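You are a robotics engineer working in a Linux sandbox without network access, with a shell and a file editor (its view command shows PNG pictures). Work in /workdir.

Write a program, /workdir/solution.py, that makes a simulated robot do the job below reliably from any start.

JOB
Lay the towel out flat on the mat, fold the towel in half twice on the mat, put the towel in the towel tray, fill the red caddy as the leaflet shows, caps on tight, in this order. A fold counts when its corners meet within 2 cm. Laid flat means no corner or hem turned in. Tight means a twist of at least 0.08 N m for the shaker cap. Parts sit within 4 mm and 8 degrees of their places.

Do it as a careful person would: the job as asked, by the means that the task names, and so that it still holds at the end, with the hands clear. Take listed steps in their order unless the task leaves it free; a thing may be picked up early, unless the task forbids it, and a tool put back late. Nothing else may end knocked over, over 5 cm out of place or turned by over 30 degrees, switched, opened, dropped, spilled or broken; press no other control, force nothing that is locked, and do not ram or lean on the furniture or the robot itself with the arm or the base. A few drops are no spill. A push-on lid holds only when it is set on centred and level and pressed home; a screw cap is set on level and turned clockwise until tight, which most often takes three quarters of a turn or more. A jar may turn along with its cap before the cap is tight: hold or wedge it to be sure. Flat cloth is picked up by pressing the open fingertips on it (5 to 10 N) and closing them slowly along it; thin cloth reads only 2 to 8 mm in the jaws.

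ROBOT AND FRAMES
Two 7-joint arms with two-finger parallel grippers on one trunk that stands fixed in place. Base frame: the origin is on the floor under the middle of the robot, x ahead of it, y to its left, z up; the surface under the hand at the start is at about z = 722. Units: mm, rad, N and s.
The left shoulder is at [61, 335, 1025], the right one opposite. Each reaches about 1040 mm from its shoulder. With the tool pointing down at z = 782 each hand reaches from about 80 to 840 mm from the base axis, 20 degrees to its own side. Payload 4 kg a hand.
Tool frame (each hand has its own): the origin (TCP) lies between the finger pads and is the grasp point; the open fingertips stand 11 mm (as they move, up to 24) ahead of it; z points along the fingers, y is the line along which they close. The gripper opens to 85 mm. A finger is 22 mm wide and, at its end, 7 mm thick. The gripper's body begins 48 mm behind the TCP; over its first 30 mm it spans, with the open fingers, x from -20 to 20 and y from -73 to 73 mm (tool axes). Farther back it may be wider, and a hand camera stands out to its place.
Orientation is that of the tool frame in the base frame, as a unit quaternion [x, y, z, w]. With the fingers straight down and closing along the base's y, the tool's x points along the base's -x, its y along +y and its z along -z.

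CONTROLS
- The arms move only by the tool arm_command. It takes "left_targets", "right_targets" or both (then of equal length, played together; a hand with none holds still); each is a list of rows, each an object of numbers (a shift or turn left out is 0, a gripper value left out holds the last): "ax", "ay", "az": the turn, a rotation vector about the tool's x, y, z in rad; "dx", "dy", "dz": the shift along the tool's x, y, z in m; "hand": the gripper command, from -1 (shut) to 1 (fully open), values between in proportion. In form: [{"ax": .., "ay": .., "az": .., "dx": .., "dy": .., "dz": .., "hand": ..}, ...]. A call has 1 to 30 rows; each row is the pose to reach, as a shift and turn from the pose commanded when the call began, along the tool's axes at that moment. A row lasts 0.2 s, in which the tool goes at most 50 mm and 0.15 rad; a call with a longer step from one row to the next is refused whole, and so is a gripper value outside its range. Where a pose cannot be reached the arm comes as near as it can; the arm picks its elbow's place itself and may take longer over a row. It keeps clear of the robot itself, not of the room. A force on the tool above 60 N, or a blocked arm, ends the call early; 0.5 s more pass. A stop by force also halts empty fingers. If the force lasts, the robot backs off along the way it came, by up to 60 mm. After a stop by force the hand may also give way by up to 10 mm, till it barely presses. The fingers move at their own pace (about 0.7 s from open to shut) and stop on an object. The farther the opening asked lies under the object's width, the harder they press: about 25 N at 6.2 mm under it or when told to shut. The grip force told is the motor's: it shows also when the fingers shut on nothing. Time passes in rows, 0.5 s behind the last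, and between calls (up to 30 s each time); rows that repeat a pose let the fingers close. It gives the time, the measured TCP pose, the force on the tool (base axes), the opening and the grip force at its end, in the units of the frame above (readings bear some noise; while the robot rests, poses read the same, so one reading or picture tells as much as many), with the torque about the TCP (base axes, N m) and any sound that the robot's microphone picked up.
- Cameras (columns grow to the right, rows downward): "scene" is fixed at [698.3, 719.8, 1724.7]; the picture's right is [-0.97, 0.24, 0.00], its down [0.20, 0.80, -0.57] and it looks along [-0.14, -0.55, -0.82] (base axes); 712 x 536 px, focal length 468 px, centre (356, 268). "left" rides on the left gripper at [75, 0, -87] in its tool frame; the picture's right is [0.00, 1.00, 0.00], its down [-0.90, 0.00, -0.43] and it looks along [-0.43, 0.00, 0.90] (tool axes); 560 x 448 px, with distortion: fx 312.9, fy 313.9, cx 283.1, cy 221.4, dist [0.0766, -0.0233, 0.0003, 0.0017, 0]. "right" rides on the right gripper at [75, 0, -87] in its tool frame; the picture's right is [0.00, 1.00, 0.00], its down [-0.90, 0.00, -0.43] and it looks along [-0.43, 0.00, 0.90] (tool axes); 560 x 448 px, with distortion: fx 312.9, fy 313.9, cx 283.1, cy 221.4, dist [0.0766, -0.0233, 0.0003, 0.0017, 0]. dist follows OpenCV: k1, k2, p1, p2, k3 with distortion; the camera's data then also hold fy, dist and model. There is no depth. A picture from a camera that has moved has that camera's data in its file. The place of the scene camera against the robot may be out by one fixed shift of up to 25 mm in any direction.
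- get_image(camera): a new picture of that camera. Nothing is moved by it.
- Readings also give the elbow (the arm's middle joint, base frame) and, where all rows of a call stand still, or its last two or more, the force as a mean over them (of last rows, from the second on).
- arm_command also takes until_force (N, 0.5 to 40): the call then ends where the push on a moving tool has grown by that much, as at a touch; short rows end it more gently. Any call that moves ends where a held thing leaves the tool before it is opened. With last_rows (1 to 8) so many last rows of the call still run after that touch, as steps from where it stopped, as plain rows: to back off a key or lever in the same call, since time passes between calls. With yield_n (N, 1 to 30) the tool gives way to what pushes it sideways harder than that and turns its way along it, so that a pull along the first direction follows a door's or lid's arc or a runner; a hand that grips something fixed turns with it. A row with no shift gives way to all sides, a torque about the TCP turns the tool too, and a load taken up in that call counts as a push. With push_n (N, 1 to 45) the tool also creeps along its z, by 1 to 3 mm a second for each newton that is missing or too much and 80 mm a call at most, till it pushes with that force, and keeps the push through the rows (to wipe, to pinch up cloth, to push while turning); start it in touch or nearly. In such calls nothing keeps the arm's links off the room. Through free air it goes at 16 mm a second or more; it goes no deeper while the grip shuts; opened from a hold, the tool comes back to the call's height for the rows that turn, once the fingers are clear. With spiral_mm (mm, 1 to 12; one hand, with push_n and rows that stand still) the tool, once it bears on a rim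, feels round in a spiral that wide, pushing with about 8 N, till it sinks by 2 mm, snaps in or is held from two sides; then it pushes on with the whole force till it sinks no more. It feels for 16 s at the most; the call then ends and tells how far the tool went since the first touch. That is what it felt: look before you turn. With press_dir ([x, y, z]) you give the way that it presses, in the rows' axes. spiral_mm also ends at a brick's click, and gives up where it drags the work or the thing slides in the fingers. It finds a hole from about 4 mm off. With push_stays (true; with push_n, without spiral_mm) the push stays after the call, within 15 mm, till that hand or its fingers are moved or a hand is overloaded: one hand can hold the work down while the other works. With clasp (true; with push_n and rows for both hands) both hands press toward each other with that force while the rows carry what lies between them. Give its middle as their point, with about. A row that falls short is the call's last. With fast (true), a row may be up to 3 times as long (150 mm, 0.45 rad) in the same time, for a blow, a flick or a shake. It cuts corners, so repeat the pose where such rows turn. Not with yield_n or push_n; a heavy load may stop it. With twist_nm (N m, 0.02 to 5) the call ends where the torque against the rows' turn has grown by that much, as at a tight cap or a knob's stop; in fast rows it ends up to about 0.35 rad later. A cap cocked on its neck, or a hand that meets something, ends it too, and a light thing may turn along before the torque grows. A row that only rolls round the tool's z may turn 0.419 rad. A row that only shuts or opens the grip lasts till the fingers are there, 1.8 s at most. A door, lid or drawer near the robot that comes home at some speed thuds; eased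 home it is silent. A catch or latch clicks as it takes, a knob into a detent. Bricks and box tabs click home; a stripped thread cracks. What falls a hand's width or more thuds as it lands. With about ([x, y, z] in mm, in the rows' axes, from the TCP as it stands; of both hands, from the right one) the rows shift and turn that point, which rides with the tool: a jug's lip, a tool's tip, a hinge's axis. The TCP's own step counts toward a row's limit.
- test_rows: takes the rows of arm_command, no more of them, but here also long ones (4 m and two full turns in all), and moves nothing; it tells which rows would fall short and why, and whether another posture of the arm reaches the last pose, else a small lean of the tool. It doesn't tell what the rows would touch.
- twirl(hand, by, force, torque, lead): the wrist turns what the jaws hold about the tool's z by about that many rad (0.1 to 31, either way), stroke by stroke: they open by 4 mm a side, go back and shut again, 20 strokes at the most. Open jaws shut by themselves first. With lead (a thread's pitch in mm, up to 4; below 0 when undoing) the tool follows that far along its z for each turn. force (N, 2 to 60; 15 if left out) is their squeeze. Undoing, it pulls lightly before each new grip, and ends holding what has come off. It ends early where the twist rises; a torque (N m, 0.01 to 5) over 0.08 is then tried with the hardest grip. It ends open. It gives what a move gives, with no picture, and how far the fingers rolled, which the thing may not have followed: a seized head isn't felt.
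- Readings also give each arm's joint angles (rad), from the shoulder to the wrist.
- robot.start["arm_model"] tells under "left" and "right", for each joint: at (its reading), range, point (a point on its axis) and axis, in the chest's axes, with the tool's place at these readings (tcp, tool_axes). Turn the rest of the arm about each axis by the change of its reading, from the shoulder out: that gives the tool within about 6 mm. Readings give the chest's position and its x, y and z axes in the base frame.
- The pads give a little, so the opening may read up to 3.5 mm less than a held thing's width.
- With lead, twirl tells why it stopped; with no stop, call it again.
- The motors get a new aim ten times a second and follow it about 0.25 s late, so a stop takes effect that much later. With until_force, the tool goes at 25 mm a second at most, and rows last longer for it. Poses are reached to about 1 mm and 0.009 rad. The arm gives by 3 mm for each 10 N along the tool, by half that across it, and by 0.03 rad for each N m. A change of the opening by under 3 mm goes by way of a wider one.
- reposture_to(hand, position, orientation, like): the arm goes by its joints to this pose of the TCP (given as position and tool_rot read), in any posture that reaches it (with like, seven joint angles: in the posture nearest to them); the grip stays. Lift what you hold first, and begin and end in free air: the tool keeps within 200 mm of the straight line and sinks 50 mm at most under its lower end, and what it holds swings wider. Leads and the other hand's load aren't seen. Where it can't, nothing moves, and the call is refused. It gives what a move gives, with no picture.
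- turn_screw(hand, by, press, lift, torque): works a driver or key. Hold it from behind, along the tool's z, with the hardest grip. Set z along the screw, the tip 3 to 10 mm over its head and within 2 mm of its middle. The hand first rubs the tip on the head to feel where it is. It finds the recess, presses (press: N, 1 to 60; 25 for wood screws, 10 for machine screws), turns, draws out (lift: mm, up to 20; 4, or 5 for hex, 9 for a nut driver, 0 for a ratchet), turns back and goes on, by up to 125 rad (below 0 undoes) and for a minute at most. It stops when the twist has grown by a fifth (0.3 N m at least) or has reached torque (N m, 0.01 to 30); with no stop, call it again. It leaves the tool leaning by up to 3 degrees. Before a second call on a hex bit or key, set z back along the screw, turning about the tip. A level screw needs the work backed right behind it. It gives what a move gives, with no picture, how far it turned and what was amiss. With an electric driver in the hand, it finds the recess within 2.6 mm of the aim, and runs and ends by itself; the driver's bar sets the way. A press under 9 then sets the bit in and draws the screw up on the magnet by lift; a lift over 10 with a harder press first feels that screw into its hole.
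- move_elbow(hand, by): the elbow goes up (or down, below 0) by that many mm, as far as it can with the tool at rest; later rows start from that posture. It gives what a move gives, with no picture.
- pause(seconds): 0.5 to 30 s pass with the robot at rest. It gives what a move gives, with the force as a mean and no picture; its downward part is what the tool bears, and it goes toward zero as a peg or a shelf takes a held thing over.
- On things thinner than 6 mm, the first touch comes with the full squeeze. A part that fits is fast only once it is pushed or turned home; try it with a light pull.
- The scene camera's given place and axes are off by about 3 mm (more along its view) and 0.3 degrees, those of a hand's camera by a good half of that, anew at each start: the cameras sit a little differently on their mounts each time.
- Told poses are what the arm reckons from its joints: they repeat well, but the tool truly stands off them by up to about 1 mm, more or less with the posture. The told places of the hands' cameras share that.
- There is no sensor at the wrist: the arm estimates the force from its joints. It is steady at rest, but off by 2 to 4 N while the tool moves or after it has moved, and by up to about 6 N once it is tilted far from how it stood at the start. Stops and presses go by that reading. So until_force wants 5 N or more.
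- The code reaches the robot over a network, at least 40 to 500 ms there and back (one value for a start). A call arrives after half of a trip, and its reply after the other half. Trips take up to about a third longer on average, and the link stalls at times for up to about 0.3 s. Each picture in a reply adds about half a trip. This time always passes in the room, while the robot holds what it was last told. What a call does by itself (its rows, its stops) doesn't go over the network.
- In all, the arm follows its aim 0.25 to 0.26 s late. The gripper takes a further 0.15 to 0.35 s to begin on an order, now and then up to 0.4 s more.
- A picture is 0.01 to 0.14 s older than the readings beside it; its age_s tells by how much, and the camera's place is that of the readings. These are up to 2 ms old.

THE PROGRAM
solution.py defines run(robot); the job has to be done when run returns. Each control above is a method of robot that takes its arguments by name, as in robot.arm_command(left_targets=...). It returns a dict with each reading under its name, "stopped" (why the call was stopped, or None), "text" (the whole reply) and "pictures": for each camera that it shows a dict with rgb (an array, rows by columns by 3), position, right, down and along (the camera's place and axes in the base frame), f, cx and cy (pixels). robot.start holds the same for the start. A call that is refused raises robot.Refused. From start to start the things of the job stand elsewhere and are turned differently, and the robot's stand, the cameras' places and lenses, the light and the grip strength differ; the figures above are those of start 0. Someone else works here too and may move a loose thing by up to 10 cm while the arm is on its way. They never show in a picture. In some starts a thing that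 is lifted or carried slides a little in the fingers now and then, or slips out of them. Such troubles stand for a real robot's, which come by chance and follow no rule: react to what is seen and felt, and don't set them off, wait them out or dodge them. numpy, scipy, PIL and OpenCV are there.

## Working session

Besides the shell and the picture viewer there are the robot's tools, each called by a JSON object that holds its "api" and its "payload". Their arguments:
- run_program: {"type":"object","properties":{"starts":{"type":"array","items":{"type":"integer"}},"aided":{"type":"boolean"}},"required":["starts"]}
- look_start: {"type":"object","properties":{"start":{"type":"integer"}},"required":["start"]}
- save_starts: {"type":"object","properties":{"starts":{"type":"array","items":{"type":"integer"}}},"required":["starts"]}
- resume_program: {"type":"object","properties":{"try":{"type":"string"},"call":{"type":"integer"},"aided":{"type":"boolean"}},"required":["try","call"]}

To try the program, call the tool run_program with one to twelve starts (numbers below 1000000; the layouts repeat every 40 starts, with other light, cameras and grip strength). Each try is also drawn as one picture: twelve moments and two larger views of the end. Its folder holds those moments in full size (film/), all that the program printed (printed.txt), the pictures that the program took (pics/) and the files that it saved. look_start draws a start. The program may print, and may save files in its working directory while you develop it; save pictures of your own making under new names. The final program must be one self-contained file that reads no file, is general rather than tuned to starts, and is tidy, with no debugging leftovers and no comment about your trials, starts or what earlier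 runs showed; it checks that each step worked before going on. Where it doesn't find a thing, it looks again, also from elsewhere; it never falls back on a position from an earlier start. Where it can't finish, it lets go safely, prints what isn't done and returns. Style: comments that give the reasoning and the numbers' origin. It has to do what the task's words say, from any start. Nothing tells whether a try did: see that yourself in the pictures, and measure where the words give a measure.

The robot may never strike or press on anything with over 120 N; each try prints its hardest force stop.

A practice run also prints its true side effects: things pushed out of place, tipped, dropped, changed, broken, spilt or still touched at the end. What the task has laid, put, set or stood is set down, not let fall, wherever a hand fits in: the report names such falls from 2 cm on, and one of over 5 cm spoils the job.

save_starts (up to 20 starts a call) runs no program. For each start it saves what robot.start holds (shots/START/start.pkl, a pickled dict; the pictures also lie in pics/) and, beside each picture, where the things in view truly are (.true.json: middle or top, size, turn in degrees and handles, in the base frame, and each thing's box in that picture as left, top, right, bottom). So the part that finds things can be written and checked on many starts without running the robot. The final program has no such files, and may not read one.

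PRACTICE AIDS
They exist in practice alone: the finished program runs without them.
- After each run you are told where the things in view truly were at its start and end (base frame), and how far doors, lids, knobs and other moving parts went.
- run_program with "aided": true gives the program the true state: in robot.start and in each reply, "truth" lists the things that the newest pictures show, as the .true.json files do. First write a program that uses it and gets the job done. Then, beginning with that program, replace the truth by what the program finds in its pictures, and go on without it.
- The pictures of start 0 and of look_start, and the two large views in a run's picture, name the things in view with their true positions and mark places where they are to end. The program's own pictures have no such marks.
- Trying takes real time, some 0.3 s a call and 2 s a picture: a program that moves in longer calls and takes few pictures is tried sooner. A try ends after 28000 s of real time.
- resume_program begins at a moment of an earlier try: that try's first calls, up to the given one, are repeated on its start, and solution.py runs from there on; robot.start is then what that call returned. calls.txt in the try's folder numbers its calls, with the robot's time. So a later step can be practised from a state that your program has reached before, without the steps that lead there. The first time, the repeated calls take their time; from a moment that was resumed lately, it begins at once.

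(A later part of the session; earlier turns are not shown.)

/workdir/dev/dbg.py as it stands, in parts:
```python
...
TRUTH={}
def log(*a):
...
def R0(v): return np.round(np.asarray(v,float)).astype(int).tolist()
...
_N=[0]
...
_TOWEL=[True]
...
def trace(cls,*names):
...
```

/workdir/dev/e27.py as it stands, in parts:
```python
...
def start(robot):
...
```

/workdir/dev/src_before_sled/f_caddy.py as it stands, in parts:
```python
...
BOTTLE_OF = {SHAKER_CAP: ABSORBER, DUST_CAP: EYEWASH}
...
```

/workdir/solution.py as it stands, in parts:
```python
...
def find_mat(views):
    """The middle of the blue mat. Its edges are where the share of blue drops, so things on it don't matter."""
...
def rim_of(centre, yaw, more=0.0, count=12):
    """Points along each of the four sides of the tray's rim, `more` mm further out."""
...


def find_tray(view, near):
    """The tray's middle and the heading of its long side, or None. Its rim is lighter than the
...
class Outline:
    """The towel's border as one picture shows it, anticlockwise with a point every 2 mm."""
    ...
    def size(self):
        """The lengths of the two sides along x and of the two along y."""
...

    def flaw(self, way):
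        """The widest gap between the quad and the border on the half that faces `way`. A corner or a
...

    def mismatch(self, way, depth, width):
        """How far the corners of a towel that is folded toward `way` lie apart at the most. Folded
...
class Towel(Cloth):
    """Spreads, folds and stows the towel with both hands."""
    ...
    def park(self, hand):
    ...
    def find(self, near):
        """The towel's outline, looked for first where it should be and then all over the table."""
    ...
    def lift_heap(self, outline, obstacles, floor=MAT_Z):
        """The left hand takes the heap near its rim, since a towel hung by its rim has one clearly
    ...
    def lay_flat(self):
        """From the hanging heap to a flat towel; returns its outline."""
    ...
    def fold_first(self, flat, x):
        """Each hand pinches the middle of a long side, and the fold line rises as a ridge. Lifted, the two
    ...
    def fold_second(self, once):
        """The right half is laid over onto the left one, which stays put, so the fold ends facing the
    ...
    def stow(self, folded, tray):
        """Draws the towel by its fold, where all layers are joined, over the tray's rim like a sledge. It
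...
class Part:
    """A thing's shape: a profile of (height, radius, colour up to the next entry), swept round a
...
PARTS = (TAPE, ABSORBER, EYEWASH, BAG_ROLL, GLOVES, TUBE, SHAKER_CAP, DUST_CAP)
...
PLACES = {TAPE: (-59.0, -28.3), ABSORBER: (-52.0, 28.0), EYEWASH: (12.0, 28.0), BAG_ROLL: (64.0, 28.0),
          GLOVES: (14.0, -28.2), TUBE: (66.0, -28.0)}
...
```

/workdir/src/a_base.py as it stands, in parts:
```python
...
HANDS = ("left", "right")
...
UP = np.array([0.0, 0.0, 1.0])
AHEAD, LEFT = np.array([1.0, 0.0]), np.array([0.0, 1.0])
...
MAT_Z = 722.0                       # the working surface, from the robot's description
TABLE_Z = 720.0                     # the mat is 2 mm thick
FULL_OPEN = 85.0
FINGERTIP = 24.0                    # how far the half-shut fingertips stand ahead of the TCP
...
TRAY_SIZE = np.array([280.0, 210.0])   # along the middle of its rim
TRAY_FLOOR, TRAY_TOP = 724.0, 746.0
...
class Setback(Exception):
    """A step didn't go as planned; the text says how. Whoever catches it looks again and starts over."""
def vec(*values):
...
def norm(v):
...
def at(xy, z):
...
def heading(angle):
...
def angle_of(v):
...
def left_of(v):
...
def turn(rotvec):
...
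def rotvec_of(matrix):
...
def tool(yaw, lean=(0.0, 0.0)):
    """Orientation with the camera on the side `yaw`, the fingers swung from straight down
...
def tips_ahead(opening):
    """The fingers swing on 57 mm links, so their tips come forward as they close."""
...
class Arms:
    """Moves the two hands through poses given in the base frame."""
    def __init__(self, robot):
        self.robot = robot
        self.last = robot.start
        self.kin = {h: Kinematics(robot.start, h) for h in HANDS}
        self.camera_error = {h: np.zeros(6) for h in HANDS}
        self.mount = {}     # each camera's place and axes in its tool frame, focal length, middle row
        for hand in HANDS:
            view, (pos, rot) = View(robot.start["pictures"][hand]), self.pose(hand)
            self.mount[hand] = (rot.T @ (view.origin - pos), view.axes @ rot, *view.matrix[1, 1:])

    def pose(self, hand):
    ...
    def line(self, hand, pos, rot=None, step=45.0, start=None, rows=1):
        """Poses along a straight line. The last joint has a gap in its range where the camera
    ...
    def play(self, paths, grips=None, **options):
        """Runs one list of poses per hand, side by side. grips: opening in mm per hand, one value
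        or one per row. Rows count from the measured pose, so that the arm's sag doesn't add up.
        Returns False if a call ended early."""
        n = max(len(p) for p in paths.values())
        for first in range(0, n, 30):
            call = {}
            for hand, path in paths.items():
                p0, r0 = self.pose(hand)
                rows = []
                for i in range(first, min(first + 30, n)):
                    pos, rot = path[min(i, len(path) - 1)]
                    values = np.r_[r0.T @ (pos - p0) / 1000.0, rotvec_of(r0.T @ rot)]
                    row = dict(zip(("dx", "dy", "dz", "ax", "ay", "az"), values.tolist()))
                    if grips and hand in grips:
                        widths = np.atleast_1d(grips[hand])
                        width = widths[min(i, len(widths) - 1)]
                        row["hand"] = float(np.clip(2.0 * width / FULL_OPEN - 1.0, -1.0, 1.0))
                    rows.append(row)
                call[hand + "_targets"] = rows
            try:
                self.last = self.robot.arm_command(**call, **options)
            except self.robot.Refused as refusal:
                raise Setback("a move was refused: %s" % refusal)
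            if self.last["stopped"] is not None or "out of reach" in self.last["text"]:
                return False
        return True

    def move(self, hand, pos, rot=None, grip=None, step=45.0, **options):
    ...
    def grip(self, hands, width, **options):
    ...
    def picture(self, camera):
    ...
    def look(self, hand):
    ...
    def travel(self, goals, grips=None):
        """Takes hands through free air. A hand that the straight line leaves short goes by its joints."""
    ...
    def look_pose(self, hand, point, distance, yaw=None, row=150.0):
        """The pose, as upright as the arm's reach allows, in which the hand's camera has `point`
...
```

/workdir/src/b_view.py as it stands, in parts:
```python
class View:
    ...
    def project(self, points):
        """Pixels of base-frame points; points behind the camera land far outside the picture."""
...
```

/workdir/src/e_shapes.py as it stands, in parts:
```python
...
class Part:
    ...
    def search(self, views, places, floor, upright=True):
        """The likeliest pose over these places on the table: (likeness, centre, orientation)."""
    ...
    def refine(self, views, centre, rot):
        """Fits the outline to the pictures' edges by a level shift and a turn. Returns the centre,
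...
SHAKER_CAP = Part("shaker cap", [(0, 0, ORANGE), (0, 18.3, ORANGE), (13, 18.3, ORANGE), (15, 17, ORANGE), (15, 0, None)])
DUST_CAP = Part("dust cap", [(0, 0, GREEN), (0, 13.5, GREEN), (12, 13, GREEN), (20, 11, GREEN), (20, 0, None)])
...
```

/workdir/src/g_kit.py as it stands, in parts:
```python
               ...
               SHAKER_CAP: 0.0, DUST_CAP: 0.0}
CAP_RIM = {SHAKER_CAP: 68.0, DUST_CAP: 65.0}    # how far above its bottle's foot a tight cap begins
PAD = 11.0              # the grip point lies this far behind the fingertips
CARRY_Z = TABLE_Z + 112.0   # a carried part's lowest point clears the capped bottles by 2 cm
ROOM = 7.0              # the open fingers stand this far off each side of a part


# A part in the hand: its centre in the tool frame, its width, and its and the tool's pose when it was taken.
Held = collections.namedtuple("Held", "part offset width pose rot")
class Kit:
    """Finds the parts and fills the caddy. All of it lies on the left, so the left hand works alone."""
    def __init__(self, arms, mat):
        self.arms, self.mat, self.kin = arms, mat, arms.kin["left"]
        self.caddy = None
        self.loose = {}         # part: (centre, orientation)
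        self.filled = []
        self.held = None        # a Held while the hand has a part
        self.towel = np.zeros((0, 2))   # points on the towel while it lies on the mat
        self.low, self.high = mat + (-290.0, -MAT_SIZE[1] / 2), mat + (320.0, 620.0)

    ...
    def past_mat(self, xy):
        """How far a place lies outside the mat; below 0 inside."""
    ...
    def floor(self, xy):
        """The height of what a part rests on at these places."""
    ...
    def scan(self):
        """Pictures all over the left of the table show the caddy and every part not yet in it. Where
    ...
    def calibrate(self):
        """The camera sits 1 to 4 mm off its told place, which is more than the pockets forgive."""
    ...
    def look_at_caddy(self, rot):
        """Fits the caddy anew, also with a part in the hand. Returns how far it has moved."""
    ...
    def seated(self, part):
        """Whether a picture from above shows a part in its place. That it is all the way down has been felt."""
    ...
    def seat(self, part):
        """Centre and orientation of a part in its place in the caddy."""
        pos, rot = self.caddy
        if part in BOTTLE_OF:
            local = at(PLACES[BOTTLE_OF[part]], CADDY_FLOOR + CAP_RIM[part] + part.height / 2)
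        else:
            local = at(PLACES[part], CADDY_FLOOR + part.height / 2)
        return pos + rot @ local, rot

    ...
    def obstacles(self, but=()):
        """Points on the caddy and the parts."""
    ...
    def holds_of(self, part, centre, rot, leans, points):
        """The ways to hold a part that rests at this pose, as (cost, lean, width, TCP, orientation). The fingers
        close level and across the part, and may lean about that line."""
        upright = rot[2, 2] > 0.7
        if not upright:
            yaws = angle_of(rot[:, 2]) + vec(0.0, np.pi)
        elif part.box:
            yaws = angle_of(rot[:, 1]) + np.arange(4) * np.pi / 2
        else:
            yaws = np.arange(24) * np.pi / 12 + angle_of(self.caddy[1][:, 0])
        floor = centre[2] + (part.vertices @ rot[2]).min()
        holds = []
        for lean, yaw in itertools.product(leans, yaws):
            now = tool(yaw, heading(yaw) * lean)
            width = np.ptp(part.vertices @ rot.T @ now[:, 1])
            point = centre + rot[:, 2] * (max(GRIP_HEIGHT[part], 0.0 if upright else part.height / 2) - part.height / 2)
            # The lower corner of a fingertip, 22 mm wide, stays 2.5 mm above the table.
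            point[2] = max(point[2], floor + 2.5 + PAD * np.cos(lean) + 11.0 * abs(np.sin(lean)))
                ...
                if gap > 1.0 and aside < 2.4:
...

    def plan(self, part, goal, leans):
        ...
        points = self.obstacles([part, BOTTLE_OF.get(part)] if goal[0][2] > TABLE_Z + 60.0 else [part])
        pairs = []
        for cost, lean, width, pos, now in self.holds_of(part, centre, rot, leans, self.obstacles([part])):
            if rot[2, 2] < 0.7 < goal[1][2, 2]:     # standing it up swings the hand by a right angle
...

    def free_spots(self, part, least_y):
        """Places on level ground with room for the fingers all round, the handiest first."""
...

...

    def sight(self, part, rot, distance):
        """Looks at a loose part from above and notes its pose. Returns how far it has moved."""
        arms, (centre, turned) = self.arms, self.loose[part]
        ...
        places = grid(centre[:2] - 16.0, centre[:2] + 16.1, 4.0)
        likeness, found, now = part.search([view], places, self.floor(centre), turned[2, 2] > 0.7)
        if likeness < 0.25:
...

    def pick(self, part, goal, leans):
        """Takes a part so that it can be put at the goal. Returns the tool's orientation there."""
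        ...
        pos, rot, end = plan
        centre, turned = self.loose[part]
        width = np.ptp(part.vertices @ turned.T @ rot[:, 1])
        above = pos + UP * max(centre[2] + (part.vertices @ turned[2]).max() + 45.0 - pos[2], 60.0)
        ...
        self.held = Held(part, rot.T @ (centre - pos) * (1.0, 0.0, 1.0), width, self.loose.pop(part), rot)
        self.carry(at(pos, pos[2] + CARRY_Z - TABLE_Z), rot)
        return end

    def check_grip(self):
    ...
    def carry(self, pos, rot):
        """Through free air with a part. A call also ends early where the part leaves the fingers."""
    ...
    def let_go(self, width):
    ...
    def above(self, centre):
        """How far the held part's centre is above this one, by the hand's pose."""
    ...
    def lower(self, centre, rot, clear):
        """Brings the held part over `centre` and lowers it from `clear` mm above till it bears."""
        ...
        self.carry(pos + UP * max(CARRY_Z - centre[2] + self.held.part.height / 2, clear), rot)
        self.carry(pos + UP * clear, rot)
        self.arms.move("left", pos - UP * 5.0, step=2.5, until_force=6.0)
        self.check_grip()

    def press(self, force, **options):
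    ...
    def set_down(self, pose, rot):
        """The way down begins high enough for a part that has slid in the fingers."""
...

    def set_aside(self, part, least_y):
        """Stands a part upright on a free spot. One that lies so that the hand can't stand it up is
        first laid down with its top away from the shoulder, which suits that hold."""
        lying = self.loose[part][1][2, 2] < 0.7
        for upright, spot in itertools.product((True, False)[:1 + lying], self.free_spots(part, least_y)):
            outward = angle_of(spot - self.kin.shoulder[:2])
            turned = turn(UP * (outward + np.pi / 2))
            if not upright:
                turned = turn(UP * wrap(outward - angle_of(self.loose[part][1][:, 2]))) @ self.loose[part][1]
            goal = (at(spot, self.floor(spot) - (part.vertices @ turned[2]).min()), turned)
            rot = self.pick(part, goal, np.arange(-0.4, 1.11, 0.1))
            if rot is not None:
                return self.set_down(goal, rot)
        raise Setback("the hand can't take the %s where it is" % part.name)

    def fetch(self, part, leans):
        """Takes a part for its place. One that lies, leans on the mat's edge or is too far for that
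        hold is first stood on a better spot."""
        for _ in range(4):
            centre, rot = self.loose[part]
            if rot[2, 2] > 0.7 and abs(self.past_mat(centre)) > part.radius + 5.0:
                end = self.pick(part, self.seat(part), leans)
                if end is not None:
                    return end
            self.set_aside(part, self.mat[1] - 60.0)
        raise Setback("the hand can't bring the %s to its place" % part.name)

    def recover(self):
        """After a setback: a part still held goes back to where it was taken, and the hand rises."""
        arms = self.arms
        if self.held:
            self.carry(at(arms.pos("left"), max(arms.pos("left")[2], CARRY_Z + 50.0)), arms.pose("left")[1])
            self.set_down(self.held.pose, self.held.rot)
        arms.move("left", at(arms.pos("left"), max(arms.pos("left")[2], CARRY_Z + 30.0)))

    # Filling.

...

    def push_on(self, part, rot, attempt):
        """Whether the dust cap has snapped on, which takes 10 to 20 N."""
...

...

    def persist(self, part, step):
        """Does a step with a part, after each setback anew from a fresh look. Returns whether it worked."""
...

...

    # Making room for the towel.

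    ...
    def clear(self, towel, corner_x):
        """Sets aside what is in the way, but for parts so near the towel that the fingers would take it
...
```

View /tmp/m.png

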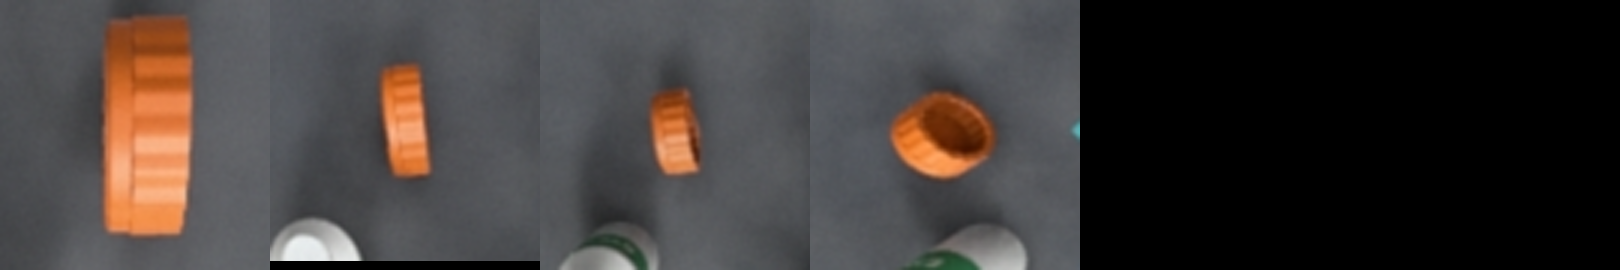

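```bash
cd /workdir && python3 - <<'E'
s=open('src/g_kit.py').read()
def rep(a,b,cnt=1):
    global s
    assert s.count(a)>=1,a
    s=s.replace(a,b)
def between(a,b,new):
    global s
    i=s.index(a); j=s.index(b,i); s=s[:i]+new+s[j:]
rep('''CAP_RIM = {SHAKER_CAP: 68.0, DUST_CAP: 65.0}    # how far above its bottle's foot a tight cap begins
''','''CAP_RIM = 65.0          # how far above its bottle's foot a tight cap begins
''')
rep("CADDY_FLOOR + CAP_RIM[part] +","CADDY_FLOOR + CAP_RIM +")
rep('''        upright = rot[2, 2] > 0.7
        if not upright:
            yaws = angle_of(rot[:, 2]) + vec(0.0, np.pi)''','''        upright = stands(rot)
        if not upright:
            yaws = angle_of(rot[:, 2]) + vec(0.0, np.pi)''')
rep('''# A part in the hand:''','''def stands(rot):
    """Whether a part at this orientation stands on one of its ends."""
    return abs(rot[2, 2]) > 0.7


# A part in the hand:''')
between('''        pairs = []
        for cost, lean, width, pos, now in self.holds_of''','''    def free_spots''','''        # Standing a part up, or tipping it over, swings the hand by a right angle.
        swings = [0.0] if stands(rot) == stands(goal[1]) else [-np.pi / 2, np.pi / 2]
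        ends = functools.cache(lambda lean: self.holds_of(part, *goal, [lean], points) if -0.61 < lean < 1.2 else [])
        pairs = [(cost + end_cost, pos, now, end)
                 for cost, lean, width, pos, now in self.holds_of(part, centre, rot, leans, self.obstacles([part]))
                 for swing in swings for end_cost, _, end_width, _, end in ends(lean + swing)
                 if abs(end_width - width) < 5.0 and goal[1][:, 2] @ end @ now.T @ rot[:, 2] > 0.95]
        return min(pairs, key=lambda pair: pair[0])[1:] if pairs else None

''')
between('''        likeness, found, now = part.search([view], places''','''    def pick(''','''        fits = [(centre, turned, 0.0)]
        for upright in (stands(turned), not stands(turned)):
            likeness, found, now = part.search([view], places, self.floor(centre), upright)
            starts = [(found, now) if likeness > 0.25 else (centre, turned)]
            if likeness > 0.25 and not upright:
                # Which end of a lying bottle is its neck shows only in its outline. A cap's is taken as it was.
                flips = [np.pi * (now[:, 2] @ turned[:, 2] < 0.0)] if part in BOTTLE_OF else [0.0, np.pi]
                starts = [(found + now[:, 2] * d, turn(UP * flip) @ now) for d in (-5.0, 0.0, 5.0) for flip in flips]
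            fits += [part.refine([view], *start) for start in starts]
            found, now, share = max(fits, key=lambda fit: fit[2])
            if share > 0.75:
                break
        if share < 0.55:
            raise Setback("the %s isn't where it was" % part.name)
        if part in BOTTLE_OF and stands(now):
            now = turn([np.pi * self.upside_down(part, view, found), 0.0, 0.0])
        self.loose[part] = (found, now)

    @staticmethod
    def upside_down(cap, view, centre):
        """Whether a cap shows its inside, which lies in shade and is darker than its rim."""
        def light(radius):
            ring = [at(heading(a) * radius, cap.height / 2) for a in np.arange(24) * np.pi / 12]
            u, v = np.round(view.project(centre + ring)).astype(int).T
            return np.median(view.rgb[np.clip(v, 0, view.height - 1), np.clip(u, 0, view.width - 1)].max(1))
        return light(0.25 * cap.radius) < 0.75 * max(light(share * cap.radius) for share in (0.75, 0.85, 0.93))

''')
rep('''        """Looks at a loose part from above and notes its pose. Returns how far it has moved."""''','''        """Looks at a loose part from above and notes its pose."""''')
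between('''    def set_aside(self, part, least_y):''','''    def recover(self):''','''    def set_aside(self, part, least_y):
        """Stands a part upright on a free spot. Where the hand can't do that in one swing, the part is
        laid down with its top away from the shoulder, which suits the next swing."""
        self.sight(part, tool(angle_of(self.loose[part][0] - self.kin.shoulder)))
        turned = self.loose[part][1]
        rests = [turn([0.0, 0.0, np.pi / 2])] * int(turned[2, 2] > -0.7)
        if turned[2, 2] < 0.7:
            rests.append(turn([0.0, np.pi / 2, 0.0]) if stands(turned) else turn(-UP * angle_of(turned[:, 2])) @ turned)
        for rest, spot in itertools.product(rests, self.free_spots(part, least_y)):
            rest = turn(UP * angle_of(spot - self.kin.shoulder[:2])) @ rest
            goal = (at(spot, self.floor(spot) - (part.vertices @ rest[2]).min()), rest)
            plan = self.plan(part, goal, np.arange(-0.4, 1.11, 0.1))
            if plan:
                self.pick(part, *plan[:2])
                return self.set_down(goal, plan[2])
        raise Setback("the hand can't take the %s where it is" % part.name)

    def fetch(self, part, leans):
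        """Takes a part for its place and returns the tool's orientation there. One that isn't upright,
        leans on the mat's edge or is too far for that hold is first stood on a better spot."""
        def plan():
            centre, rot = self.loose[part]
            ready = rot[2, 2] > 0.7 and abs(self.past_mat(centre)) > part.radius + 5.0
            return self.plan(part, self.seat(part), leans) if ready else None
        for _ in range(5):
            way = plan()
            if way:
                self.sight(part, way[1])
                way = plan()
            if way:
                self.pick(part, *way[:2])
                return way[2]
            self.set_aside(part, self.mat[1] - 60.0)
        raise Setback("the hand can't bring the %s to its place" % part.name)

''')
rep("def sight(self, part, rot, distance):","def sight(self, part, rot, distance=220.0):")
between('''    def pick(self, part, goal, leans):''','''        centre, turned = self.loose[part]
        width =''','''    def pick(self, part, pos, rot):
        """Takes a part with the tool at this pose and lifts it."""
        arms = self.arms
''')
rep('''        self.carry(at(pos, pos[2] + CARRY_Z - TABLE_Z), rot)
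        return end
''','''        self.carry(at(pos, pos[2] + CARRY_Z - TABLE_Z), rot)
''')
between('''    def push_on(self''','''    def persist(''','''    def feel_top(self, cap, force=None):
        """Sets the shut fingertips on a cap and presses with that force, if any. Returns how far its
        top is above where it belongs."""
        arms, centre = self.arms, self.seat(cap)[0]
        pos, rot = centre + UP * (cap.height / 2 + FINGERTIP), tool(angle_of(centre - self.kin.shoulder))
        arms.travel({"left": (pos + UP * 25.0, rot)})
        arms.grip("left", 0.0)
        arms.move("left", pos - UP * 5.0, step=3.0, until_force=6.0)
        if force and arms.pos("left")[2] > pos[2] - 3.5:
            arms.play({"left": [arms.pose("left")] * 10}, push_n=force)
        proud = arms.pos("left")[2] - pos[2]
        arms.move("left", pos + UP * 50.0)
        return proud

    def seat_cap(self, cap, rot, attempt):
        """Whether the held cap has gone over its bottle's neck. On top of the neck it stands 10 mm too high."""
        centre = self.seat(cap)[0]
        self.lower(centre, rot, 24.0)
        if self.above(centre) > 6.5:
            self.press(10.0)
        if self.above(centre) > 6.5:
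            self.press(10.0, spiral_mm=3.0 + attempt)
        return self.above(centre) < 7.0

    def screw_tight(self, rot):
        """The thread takes 1.5 turns, and the twist reading is too noisy to show its end. So the cap is
        turned further than that while it is pressed down with about 17 N. This wedges the bottle, which
        then turns along only at some 0.2 N m, well over the 0.08 that are asked."""
        arms, held = self.arms, self.held
        pos = self.seat(held.part)[0] - rot @ held.offset + UP * 2.0
        turns = [rot @ turn(UP * angle) for angle in np.linspace(0.0, STROKE, 6)]
        for sink in (4.0,) * 5 + (7.0,) * 3:    # the arm gives 3 mm for each 10 N
            low = pos - UP * sink
            arms.play({"left": [(pos, rot), (low, rot)] + [(low, r) for r in turns]}, twist_nm=0.6)
            arms.grip("left", held.width + 9.0)
            arms.play({"left": [(pos, r) for r in turns[::-1] if rotvec_of(r.T @ arms.pose("left")[1])[2] > -0.2] + [(pos, rot)]})
            arms.grip("left", 0.0)
            self.check_grip()

    def place(self, part):
        """One part from the table to its place, checked by touch and then by eye."""
        rot = self.fetch(part, [0.0] if part in BOTTLE_OF else np.arange(-0.4, 0.41, 0.1))
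        if part is SHAKER_CAP:  # the strokes use the middle of the wrist's range
            rot = tool(angle_of(self.seat(part)[0] - self.kin.shoulder) + STROKE / 2)
        for attempt in range(2):
            self.look_at_caddy(rot)
            if (self.seat_cap if part in BOTTLE_OF else self.insert)(part, rot, attempt):
                break
            self.carry(self.arms.pos("left") + UP * 60.0, self.arms.pose("left")[1])
        else:   # most likely it has slid in the fingers, and a new grip cures that
            raise Setback("the %s doesn't go into its place" % part.name)
        if part is SHAKER_CAP:
            self.screw_tight(rot)
        self.let_go(self.held.width)
        self.filled.append(part)
        self.look_at_caddy(self.arms.pose("left")[1])
        if not self.seated(part):
            self.filled.remove(part)
            raise Setback("the %s doesn't sit in its place" % part.name)
        if part in BOTTLE_OF:   # the dust cap snaps on at 10 to 25 N, more than the pads can pass on
            self.proud[part] = self.feel_top(part, 40.0 if part is DUST_CAP else None)

''')
rep('''ROOM = 7.0 ''','''STROKE = 1.9            # how far the hand turns the screw cap with one grip (rad)
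ROOM = 7.0 ''')
rep("        self.filled = []\n","        self.filled = []\n        self.proud = {}\n")
open('src/g_kit.py','w').write(s)
E
grep -n "def pick" -A26 src/g_kit.py
```

```text
247:    def pick(self, part, pos, rot):
248-        """Takes a part with the tool at this pose and lifts it."""
249-        arms = self.arms
250-        centre, turned = self.loose[part]
251-        width = np.ptp(part.vertices @ turned.T @ rot[:, 1])
252-        above = pos + UP * max(centre[2] + (part.vertices @ turned[2]).max() + 45.0 - pos[2], 60.0)
253-        arms.travel({"left": (at(pos, max(above[2], TABLE_Z + 125.0)), rot)})
254-        # Someone may have moved it meanwhile.
255-        if part.likeness([arms.look("left")], centre[None], turned)[0] < 0.2:
256-            raise Setback("the %s has moved" % part.name)
257-        arms.move("left", above, grip=width + 2 * ROOM)
258-        if not arms.move("left", pos, step=6.0, until_force=9.0):
259-            arms.move("left", above + UP * 30.0)
260-            raise Setback("the fingers met something beside the %s" % part.name)
261-        arms.grip("left", 0.0)
262-        if not -5.0 < arms.width("left") - width < 2.5:
263-            self.let_go(width)
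264-            raise Setback("the fingers missed the %s" % part.name)
265-        pos, rot = arms.pose("left")
266-        # The closing fingers have pushed it to their middle.
267-        self.held = Held(part, rot.T @ (centre - pos) * (1.0, 0.0, 1.0), width, self.loose.pop(part), rot)
268-        self.carry(at(pos, pos[2] + CARRY_Z - TABLE_Z), rot)
269-
270-    def check_grip(self):
271-        if self.arms.width("left") < self.held.width - 6.0:
272-            part, self.held = self.held.part, None
273-            raise Setback("the %s slipped out of the fingers" % part.name)
```

```bash
cd /workdir && python3 - <<'E'
s=open('src/g_kit.py').read()
def rep(a,b,cnt=1):
    global s
    assert s.count(a)>=1,a
    s=s.replace(a,b)
def between(a,b,new):
    global s
    i=s.index(a); j=s.index(b,i); s=s[:i]+new+s[j:]
rep("        self.filled = []\n        self.proud = {}\n","        self.filled, self.tight = [], []\n")
between('''    def feel_top(self''','''    # Making room for the towel.''','''    def set_on(self, cap, rot, attempt):
        """Whether the held cap has gone over its bottle's neck. On top of the neck it stands 10 mm too
        high, and on the start of the thread 4.5 mm."""
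        centre = self.seat(cap)[0]
        self.arms.heard = ""
        self.lower(centre, rot, 24.0)
        self.press(10.0)
        if self.above(centre) > 6.5:
            self.press(10.0, spiral_mm=3.0 + attempt)
        return self.above(centre) < 7.0

    def place(self, part):
        """One part from the table to its place, checked by touch and then by eye."""
        rot = self.fetch(part, [0.0] if part in BOTTLE_OF else np.arange(-0.4, 0.41, 0.1))
        for attempt in range(2):
            self.look_at_caddy(rot)
            if (self.set_on if part in BOTTLE_OF else self.insert)(part, rot, attempt):
                break
            self.carry(self.arms.pos("left") + UP * 60.0, self.arms.pose("left")[1])
        else:   # most likely it has slid in the fingers, and a new grip cures that
            raise Setback("the %s doesn't go into its place" % part.name)
        self.let_go(self.held.width)
        self.filled.append(part)
        self.look_at_caddy(self.arms.pose("left")[1])
        self.check_seat(part)

    def feel_top(self, cap, force=None):
        """Sets the shut fingertips on a cap and presses with that force, if any. Returns how far its
        top is above where it belongs."""
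        arms, centre = self.arms, self.seat(cap)[0]
        pos = centre + UP * (cap.height / 2 + FINGERTIP)
        arms.travel({"left": (pos + UP * 35.0, tool(angle_of(centre - self.kin.shoulder)))}, {"left": 0.0})
        arms.grip("left", 0.0)
        touched = not arms.move("left", pos - UP * 6.0, step=3.0, until_force=6.0)
        if touched and force:
            arms.play({"left": [arms.pose("left")] * 10}, push_n=force)
        proud = arms.pos("left")[2] - pos[2]
        arms.move("left", pos + UP * 60.0)
        if not touched:
            raise Setback("the fingers don't feel the %s" % cap.name)
        return proud

    def screw(self, cap):
        """The thread takes 1.5 turns, and the twist reading is too noisy to show its end. So the cap gets
        2.4 turns, the last ones pressed down with about 17 N. That wedges the bottle, which then turns
        along only at some 0.2 N m, well over the 0.08 that are asked."""
        arms, centre, width, stroke = self.arms, self.seat(cap)[0], 2 * cap.radius, 1.9
        pos = centre + UP * (tips_ahead(width) - cap.height / 2 + 5.0)
        rot = tool(angle_of(centre - self.kin.shoulder) + stroke / 2)
        arms.travel({"left": (pos + UP * 40.0, rot)}, {"left": width + 2 * ROOM})
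        if not arms.move("left", pos, step=5.0, until_force=9.0):
            raise Setback("the fingers met something beside the %s" % cap.name)
        for sink in (4.0,) * 5 + (7.0,) * 3:    # the arm gives 3 mm for each 10 N
            arms.move("left", pos, rot)
            arms.grip("left", 0.0)
            if abs(arms.width("left") - width) > 4.0:
                self.let_go(width)
                raise Setback("the fingers missed the %s" % cap.name)
            arms.play({"left": [(pos - UP * sink, rot @ turn(UP * angle)) for angle in np.r_[0.0, np.linspace(0.0, stroke, 7)]]},
                      twist_nm=0.6)
            arms.grip("left", width + 9.0)
        self.let_go(width)

    def tighten(self, cap):
        """A screwed cap has sunk by 4.5 mm. The dust cap snaps at 10 to 25 N, which the pads may not pass on."""
        if cap is SHAKER_CAP:
            self.screw(cap)
        proud = self.feel_top(cap, 38.0 if cap is DUST_CAP else None)
        if proud > 2.5 or (cap is DUST_CAP and "snap" not in self.arms.heard):
            raise Setback("the %s isn't tight" % cap.name)
        self.tight.append(cap)

    def persist(self, part, step, attempts=5):
        """Does a step with a part, after each setback anew from a fresh look. Returns whether it worked."""
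        for attempt in range(attempts):
            try:
                if attempt or part not in [*self.loose, *self.filled]:
                    self.recover()
                    self.scan()
                if part not in [*self.loose, *self.filled]:
                    raise Setback("the %s isn't in view" % part.name)
                step(part)
                return True
            except Setback as setback:
                print(setback)
        return False

    def fill(self):
        """The parts in the leaflet's order. A second pass takes up what has failed or has come out again."""
        self.towel, self.loose = np.zeros((0, 2)), {}
        for _ in range(2):
            for part in PARTS:
                if part not in self.filled and BOTTLE_OF.get(part, part) in self.filled + [part]:
                    self.persist(part, self.place)
                if part in BOTTLE_OF and part in self.filled and part not in self.tight:
                    self.persist(part, self.tighten, 3)
            self.recover()
            self.look_at_caddy(tool(angle_of(self.caddy[0] - self.kin.shoulder)))
            capped = [BOTTLE_OF.get(part) for part in self.filled]
            self.filled = [part for part in self.filled if part in capped or self.seated(part)]
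            self.tight = [cap for cap in self.tight if cap in self.filled]
            if not self.undone():
                break

    def undone(self):
        return (["the %s isn't in its place" % part.name for part in PARTS if part not in self.filled]
                + ["the %s isn't tight" % cap.name for cap in BOTTLE_OF if cap in self.filled and cap not in self.tight])

''')
rep('''        self.check_seat(part)
''','''        if not self.seated(part):
            self.filled.remove(part)
            raise Setback("the %s doesn't sit in its place" % part.name)
''')
rep('''STROKE = 1.9            # how far the hand turns the screw cap with one grip (rad)
''','')
rep('''        self.carry(pos + UP * clear, rot)
        self.arms.move("left", pos - UP * 5.0, step=2.5, until_force=6.0)
''','''        if self.arms.move("left", pos + UP * clear, rot, step=5.0, until_force=12.0):
            self.arms.move("left", pos - UP * 5.0, step=2.5, until_force=6.0)
''')
open('src/g_kit.py','w').write(s)
s=open('src/a_base.py').read()
rep('''            if self.last["stopped"] is not None or''','''            self.heard += "".join(line for line in self.last["text"].split("\\n") if line.startswith("heard"))
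            if self.last["stopped"] is not None or''')
rep('''        self.last = robot.start
''','''        self.last = robot.start
        self.heard = ""     # the sounds that the moves have made
''')
open('src/a_base.py','w').write(s)
E
cat > src/z_run.py <<'E'


class Job:
    """The steps in their order, each checked before the next."""

    def __init__(self, arms):
        self.arms = arms
        self.mat = self.locate_mat()
        self.towel, self.kit = Towel(arms, self.mat), Kit(arms, self.mat)
        self.tray = None        # its middle and the heading of its long side
        self.near = self.mat + (150.0, 130.0)   # where to look for the towel first
        self.room_made = False
        self.stowed = False

    def locate_mat(self):
        arms, views = self.arms, []
        for x in (420.0, 720.0, 570.0):
            arms.travel({h: arms.look_pose(h, vec(x, y, MAT_Z), 540.0, 0.0) for h, y in zip(HANDS, (330.0, -170.0))})
            views += [arms.look(h) for h in HANDS]
            mat = find_mat(views) if len(views) > 2 else None
            if mat is not None:
                return mat
        raise Setback("the mat isn't in view")

    def locate_tray(self):
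        """The tray stands on the mat's right. It is looked for anew each time, since it may be moved."""
        arms = self.arms
        near = self.tray[0] if self.tray else self.mat + (-90.0, -395.0)
        for shift, distance in (((0.0, 0.0), 520.0), ((60.0, -60.0), 600.0), ((-40.0, 30.0), 600.0)):
            arms.travel({"right": arms.look_pose("right", at(near + shift, TRAY_TOP), distance, 0.0, 135.0),
                         "left": self.towel.park("left")}, {h: FULL_OPEN for h in HANDS})
            tray = find_tray(arms.look("right"), near + shift + (30.0, -20.0))
            if tray:
                self.tray = tray
                return
        raise Setback("the towel tray isn't in view")

    def in_tray(self, points, more=0.0):
        return np.all(np.abs((points - self.tray[0]) @ turn(UP * self.tray[1])[:2, :2]) < TRAY_SIZE / 2 + more, -1)

    def lift_towel(self, fold_x):
        """Takes the towel up from wherever it lies, once the parts are out of its way. Where it hides or
        touches a part, it is first moved to the near end of the lane."""
        towel, kit = self.towel, self.kit
        for attempts_left in (2, 1, 0):
            outline = towel.find(self.near)
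            if not self.room_made:
                self.room_made = kit.clear(outline, fold_x - 85.0) or not attempts_left
                outline = towel.find(outline.middle)
            rim = rim_of(*self.tray, count=30).reshape(-1, 2)
            towel.lift_heap(outline, np.vstack([kit.obstacles(), np.c_[rim, np.full(len(rim), TRAY_TOP)]]),
                            TRAY_FLOOR if self.in_tray(outline.middle) else MAT_Z)
            self.near = towel.place
            if self.room_made:
                return
            towel.let_go()
            self.arms.travel({"right": towel.park("right")})
            kit.scan()

    def fold_and_stow(self, slack):
        """One go from the towel as it lies to the towel in the tray. The limits on the corners' mismatch
        grow by `slack` mm."""
        towel = self.towel
        fold_x = max(self.tray[0][0], 520.0)    # in front of the tray, but not so near that the hands crowd the trunk
        self.lift_towel(fold_x)
        once = towel.fold_first(towel.lay_flat(), fold_x)
        if once.mismatch(AHEAD, 199.0, 296.0) > FIRST_LIMIT + slack:
            raise Setback("the corners of the first fold don't meet")
        twice = towel.fold_second(once)
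        if twice.mismatch(-LEFT, 148.0, 200.0) > SECOND_LIMIT + slack:
            raise Setback("the corners of the second fold don't meet")
        self.locate_tray()
        self.near = self.tray[0]
        stowed = towel.stow(twice, self.tray)
        self.locate_tray()
        if not self.in_tray(stowed.points).all():
            raise Setback("the towel isn't wholly in the tray")
        if stowed.mismatch(-left_of(heading(self.tray[1])), 148.0, 200.0) > TRAY_LIMIT + slack:
            raise Setback("the towel's layers have shifted on the way into the tray")

    def do_towel(self):
        """Cloth doesn't always fall the same way, so a go that ends badly is begun again."""
        for go in range(GOES):
            try:
                self.fold_and_stow(max(0.0, 2.0 * (go - 5)))
                self.stowed = True
                return
            except Setback as setback:
                print(setback)
            self.free_hands()

    def free_hands(self):
        """Whatever a hand holds is set down, and both hands go up and aside."""
        for step in (self.kit.recover, self.towel.let_go, self.towel.let_go):
            try:
                if step != self.kit.recover or self.kit.held:
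                    step()
            except Setback as setback:
                print(setback)

    def work(self):
        self.locate_tray()
        self.arms.travel({"right": self.towel.park("right")})
        self.kit.scan()
        if not self.kit.calibrate():
            self.kit.scan()
            self.kit.calibrate()
        self.do_towel()
        self.arms.travel({"right": self.towel.park("right")})
        self.kit.fill()

    def undone(self):
        return ["the towel isn't folded in its tray"] * (not self.stowed) + self.kit.undone()


FIRST_LIMIT, SECOND_LIMIT, TRAY_LIMIT, GOES = 10.0, 18.0, 18.0, 10


def run(robot):
    try:
        job = Job(Arms(robot))
    except Setback as setback:
        print("Nothing is done:", setback)
        return
    try:
        job.work()
    except Setback as setback:
        print(setback)
    job.free_hands()
    print("Not done: " + "; ".join(job.undone()) if job.undone() else "The job is done.")
E
cat > dev/wdbg.py <<'E'
import json,traceback,re
_TOWEL[0]=True
def print(*a): log('R !',*a)
trace(Kit,'sight','calibrate','look_at_caddy','lower','set_aside','scan','recover','screw','clear')
trace(Towel,'lift_heap','find_diagonal','change_to_edge','draw_flat','take_edge','scoop','flatten_corner','shed','put_down','lay_down','stow')
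def true_local(name):
    c=TRUTH['spill kit caddy']; t=TRUTH.get(name)
    if t is None: return None
    u=heading(np.radians(c['yaw'])); d=vec(*t['centre'][:2])-c['centre'][:2]; P={p.name:p for p in PARTS}[name]
    pl=PLACES[BOTTLE_OF.get(P,P)]
    return R0([d@u-pl[0],d@left_of(u)-pl[1],t['foot_top_z'][0]-c['centre'][2]+16-(70 if P in BOTTLE_OF else 5),t['tilt']])
_scan=Kit.scan
def _scanw(self):
    _scan(self)
    bad={p.name[:5]:(round(norm(c[:2]-TRUTH[p.name]['centre'][:2])) if p.name in TRUTH else -1,round(r[2,2]),TRUTH.get(p.name,{}).get('tilt')) for p,(c,r) in self.loose.items()}
    bad={k:v for k,v in bad.items() if not 0<=v[0]<8 or v[1]!=1 or v[2]>9}
    if bad or len(self.loose)!=8-len(self.filled): log('K scan',len(self.loose),'of',8-len(self.filled),bad or '')
if AIDED: Kit.scan=_scanw
_W=[]
def _wrap_way(n):
    f=getattr(Kit,n)
    def g(self,part,rot,attempt):
        r=f(self,part,rot,attempt); log('K way',part.name[:4],r,round(self.above(self.seat(part)[0]))); return r
    setattr(Kit,n,g)
for _n in ('insert','set_on'): _wrap_way(_n)
_lk=Part.likeness; _L=[0]
def _lkw(self,*a):
    r=_lk(self,*a); _L[0]=round(100*float(r.max())); return r
Part.likeness=_lkw
_seated=Kit.seated
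def _seatedw(self,part):
    r=_seated(self,part); log('K in',part.name[:4],AIDED and true_local(part.name),_L[0],'' if r else 'NO'); return r
Kit.seated=_seatedw
_ft=Kit.feel_top
def _ftw(self,cap,*a):
    r=_ft(self,cap,*a); rel=''
    if AIDED: self.arms.picture('left'); rel=(TRUTH[cap.name]['yaw']-TRUTH[BOTTLE_OF[cap].name]['yaw'])%360
    log('K top',cap.name[:4],round(r,1),rel,self.arms.heard[:30]); return r
Kit.feel_top=_ftw
def own(): return np.array(TRUTH['towel']['own_corners'])
ORDER=[0,1,2,3]; FLAT=[None]; DUMP=[]
def stack():
    C=own(); d=max(norm(a-b) for a in C for b in C)
    if d>200:
        right=sorted(np.argsort(C[:,1])[:2],key=lambda i:-C[i,2]); left=[min((j for j in range(4) if j not in right),key=lambda j:abs(norm(FLAT[0][j]-FLAT[0][i])-295)) for i in right]
        far=[FLAT[0][i][0]>FLAT[0][:,0].mean() for i in right]
        if far[0]: right=right[::-1]; left=left[::-1]
        ORDER[:]=[right[0],right[1],left[1],left[0]]
        return ['pairs',R0((C[left[1]]-C[left[0]])[:2]),R0((C[right[1]]-C[right[0]])[:2])]
    C=C[ORDER]; return ['S%d'%round(d),R0(C[1:,:2]-C[0,:2]),'dz',R0(np.ptp(C[:,2]))]
_sv=Towel.survey
def _survey(self,centre,distance,*a,**k):
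    o=_sv(self,centre,distance,*a,**k)
    if distance==480.0:
        log('F flat',R0(np.ravel(o.size())),R0([o.flaw(AHEAD),o.flaw(-AHEAD)]),round(o.area/120000,3),*([TRUTH['towel']['lies_open'],round(TRUTH['towel']['top_z']-722),'err',R0([np.linalg.norm(o.quad-c[:2],axis=1).min() for c in own()])] if AIDED else []))
        if AIDED: FLAT[0]=own()
    elif distance<400 and AIDED and FLAT[0] is not None: _S[:]=stack()
    if AIDED: DUMP.append(dict(n=_N[0],distance=distance,points=o.points.tolist(),own=own().tolist(),order=[int(i) for i in ORDER],top=TRUTH['towel']['top_z'])); json.dump(DUMP,open('outl.json','w'))
    return o
_S=[]
Towel.survey=_survey
_mm=Outline.mismatch
def _mis(self,way,depth,width):
    r=_mm(self,way,depth,width); log('R m%d'%round(r),*_S); return r
Outline.mismatch=_mis
_lf=Towel.lay_flat
def _lfw(self):
    o=_lf(self); log('R FLAT @%d'%(_time.time()-_T0)); return o
Towel.lay_flat=_lfw
_run=run
def run(robot):
    for t in robot.start.get('truth') or []: TRUTH[t['name']]=t
    try: _run(robot)
    except Exception: log('R EXC',traceback.format_exc()[-400:].replace('\n','|'))
E
cat > dev/w1.py <<'E'
def _do_towel(self):
    while _time.time()-_T0<BUDGET:
        try: self.fold_and_stow(0.0); self.stowed=True; log('R STOWED @%d'%(_time.time()-_T0))
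        except Setback as s: print(s); self.free_hands()
Job.do_towel=_do_towel
FIRST_LIMIT, SECOND_LIMIT, TRAY_LIMIT = 14.0, 30.0, 40.0
E
cat > dev/mw.sh <<'E'
cd /workdir; a=$1; shift; { cat src/*.py dev/dbg.py; echo "AIDED=$a"; cat dev/wdbg.py "$@"; } > solution.py; python3 -m py_compile solution.py && echo built
E
echo "BUDGET=100" > /tmp/b.py; bash dev/mw.sh True dev/w1.py /tmp/b.py; python3 -m pyflakes solution.py 2>&1 | head
```

```text
built
python3.13: No module named pyflakes
```

{"api": "run_program", "payload": {"starts": [43,48,55], "aided": true}}

```text
start 43: the program ran to its end; ended at 971 s after 517 calls; force stops 0; side effects: none; picture: runs/108_start43/film.png
truly, at the start (base frame, mm): towel middle [789.0, 144.0, 744.0], its own corners [[739.0, 174.0, 723.0], [890.0, 227.0, 721.0], [916.0, 60.0, 740.0], [699.0, 48.0, 723.0]], 35% lying open; mat top [600.0, 55.0, 722.0], turned -90.0 degrees; tray top [510.0, -340.0, 724.0], turned -90.0 degrees; spill kit caddy middle [420.0, 406.0, 736.0], turned -90.0 degrees; absorber bottle middle [683.0, 606.0, 757.0], turned -68.0 degrees; eyewash bottle middle [546.0, 537.0, 757.0], turned 49.0 degrees; test strip tube middle [566.0, 351.0, 750.0], turned -106.0 degrees; hazard tape middle [632.0, 328.0, 731.0], turned -104.0 degrees; glove pack middle [880.0, 518.0, 750.0], turned -18.0 degrees; shaker cap middle [770.0, 338.0, 727.0], turned -40.0 degrees; dust cap middle [579.0, 396.0, 730.0], turned 89.0 degrees
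truly, at the end (base frame, mm): towel middle [514.0, 41.0, 728.0], its own corners [[430.0, 131.0, 739.0], [418.0, 100.0, 724.0], [423.0, 100.0, 723.0], [433.0, 106.0, 727.0]], 29% lying open; mat top [600.0, 55.0, 722.0], turned -90.0 degrees; tray top [510.0, -340.0, 724.0], turned -90.0 degrees; spill kit caddy middle [420.0, 406.0, 736.0], turned -90.0 degrees; absorber bottle middle [447.0, 459.0, 762.0], turned -56.0 degrees; eyewash bottle middle [449.0, 394.0, 762.0], turned 67.0 degrees; bag roll middle [448.0, 343.0, 760.0], turned 102.0 degrees; test strip tube middle [392.0, 341.0, 755.0], turned -106.0 degrees; hazard tape middle [391.0, 465.0, 734.0], turned -93.0 degrees; glove pack middle [392.0, 391.0, 755.0], turned 90.0 degrees; shaker cap middle [447.0, 459.0, 797.0], turned -176.0 degrees; dust cap middle [449.0, 394.0, 800.0], turned 116.0 degrees; towel tray middle [510.0, -340.0, 735.0], turned -90.0 degrees; lockout padlock middle [440.0, -693.0, 755.0], turned -8.0 degrees; pocket lamp middle [523.0, -708.0, 753.0], turned -90.0 degrees

start 48: the program ran to its end; ended at 752 s after 419 calls; force stops 0; side effects: none; picture: runs/108_start48/film.png
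truly, at the start (base frame, mm): towel middle [707.0, 120.0, 743.0], its own corners [[637.0, 171.0, 723.0], [759.0, 177.0, 723.0], [725.0, 103.0, 771.0], [643.0, 32.0, 723.0]], 27% lying open; mat top [600.0, 5.0, 722.0], turned -90.0 degrees; tray top [510.0, -390.0, 724.0], turned -90.0 degrees; spill kit caddy middle [493.0, 280.0, 738.0], turned 107.0 degrees; absorber bottle middle [648.0, 116.0, 759.0], turned 13.0 degrees; eyewash bottle middle [399.0, 482.0, 757.0], turned -16.0 degrees; bag roll middle [566.0, 510.0, 755.0], turned -110.0 degrees; test strip tube middle [759.0, 332.0, 750.0], turned 179.0 degrees; hazard tape middle [484.0, 473.0, 729.0], turned 1.0 degrees; glove pack middle [814.0, 524.0, 750.0], turned -176.0 degrees; shaker cap middle [678.0, 409.0, 727.0], turned 36.0 degrees; dust cap middle [680.0, 299.0, 730.0], turned 86.0 degrees; towel tray middle [510.0, -390.0, 735.0], turned -90.0 degrees
truly, at the end (base frame, mm): towel middle [555.0, -96.0, 735.0], its own corners [[693.0, -214.0, 743.0], [497.0, -212.0, 723.0], [510.0, 21.0, 754.0], [562.0, 45.0, 725.0]], 40% lying open; mat top [600.0, 5.0, 722.0], turned -90.0 degrees; tray top [510.0, -390.0, 724.0], turned -90.0 degrees; spill kit caddy middle [493.0, 281.0, 738.0], turned 106.0 degrees; absorber bottle middle [482.0, 225.0, 765.0], turned 43.0 degrees; eyewash bottle middle [464.0, 286.0, 764.0], turned -100.0 degrees; bag roll middle [449.0, 336.0, 761.0], turned -168.0 degrees; test strip tube middle [501.0, 353.0, 756.0], turned 179.0 degrees; hazard tape middle [537.0, 233.0, 737.0], turned -14.0 degrees; glove pack middle [516.0, 304.0, 756.0], turned -73.0 degrees; shaker cap middle [482.0, 226.0, 800.0], turned -129.0 degrees; dust cap middle [464.0, 286.0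, 802.0], turned 55.0 degrees; towel tray middle [510.0, -390.0, 735.0], turned -90.0 degrees; lockout padlock middle [440.0, -743.0, 755.0], turned -8.0 degrees

start 55: the program ran to its end; ended at 708 s after 411 calls; force stops 0; side effects: none; picture: runs/108_start55/film.png
truly, at the start (base frame, mm): towel middle [757.0, 184.0, 739.0], its own corners [[708.0, 230.0, 723.0], [809.0, 265.0, 740.0], [766.0, 155.0, 761.0], [701.0, 78.0, 724.0]], 30% lying open; mat top [550.0, 5.0, 722.0], turned -90.0 degrees; tray top [460.0, -390.0, 724.0], turned -90.0 degrees; spill kit caddy middle [391.0, 263.0, 738.0], turned -118.0 degrees; absorber bottle middle [318.0, 455.0, 757.0], turned 167.0 degrees; eyewash bottle middle [619.0, 525.0, 757.0], turned 35.0 degrees; bag roll middle [615.0, 420.0, 755.0], turned 70.0 degrees; test strip tube middle [659.0, 324.0, 750.0], turned 139.0 degrees; hazard tape middle [374.0, 541.0, 729.0], turned -27.0 degrees; glove pack middle [679.0, 394.0, 750.0], turned -155.0 degrees; shaker cap middle [630.0, 120.0, 729.0], turned 27.0 degrees; dust cap middle [519.0, 343.0, 730.0], turned -110.0 degrees
truly, at the end (base frame, mm): towel middle [451.0, -395.0, 728.0], its own corners [[360.0, -336.0, 727.0], [353.0, -321.0, 725.0], [347.0, -333.0, 737.0], [362.0, -337.0, 725.0]], 28% lying open; mat top [550.0, 5.0, 722.0], turned -90.0 degrees; tray top [460.0, -390.0, 724.0], turned -90.0 degrees; spill kit caddy middle [390.0, 264.0, 738.0], turned -118.0 degrees; absorber bottle middle [440.0, 297.0, 764.0], turned 154.0 degrees; eyewash bottle middle [410.0, 241.0, 764.0], turned 50.0 degrees; bag roll middle [385.0, 196.0, 762.0], turned 112.0 degrees; test strip tube middle [334.0, 220.0,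 757.0], turned 110.0 degrees; hazard tape middle [392.0, 331.0, 736.0], turned -72.0 degrees; glove pack middle [359.0, 266.0, 757.0], turned -118.0 degrees; shaker cap middle [440.0, 297.0, 799.0], turned -108.0 degrees; dust cap middle [410.0, 241.0, 802.0], turned -95.0 degrees; towel tray middle [460.0, -390.0, 735.0], turned -90.0 degrees; lockout padlock middle [390.0, -743.0, 755.0], turned -8.0 degrees; pocket lamp middle [473.0, -758.0, 753.0], turned -90.0 degrees
```

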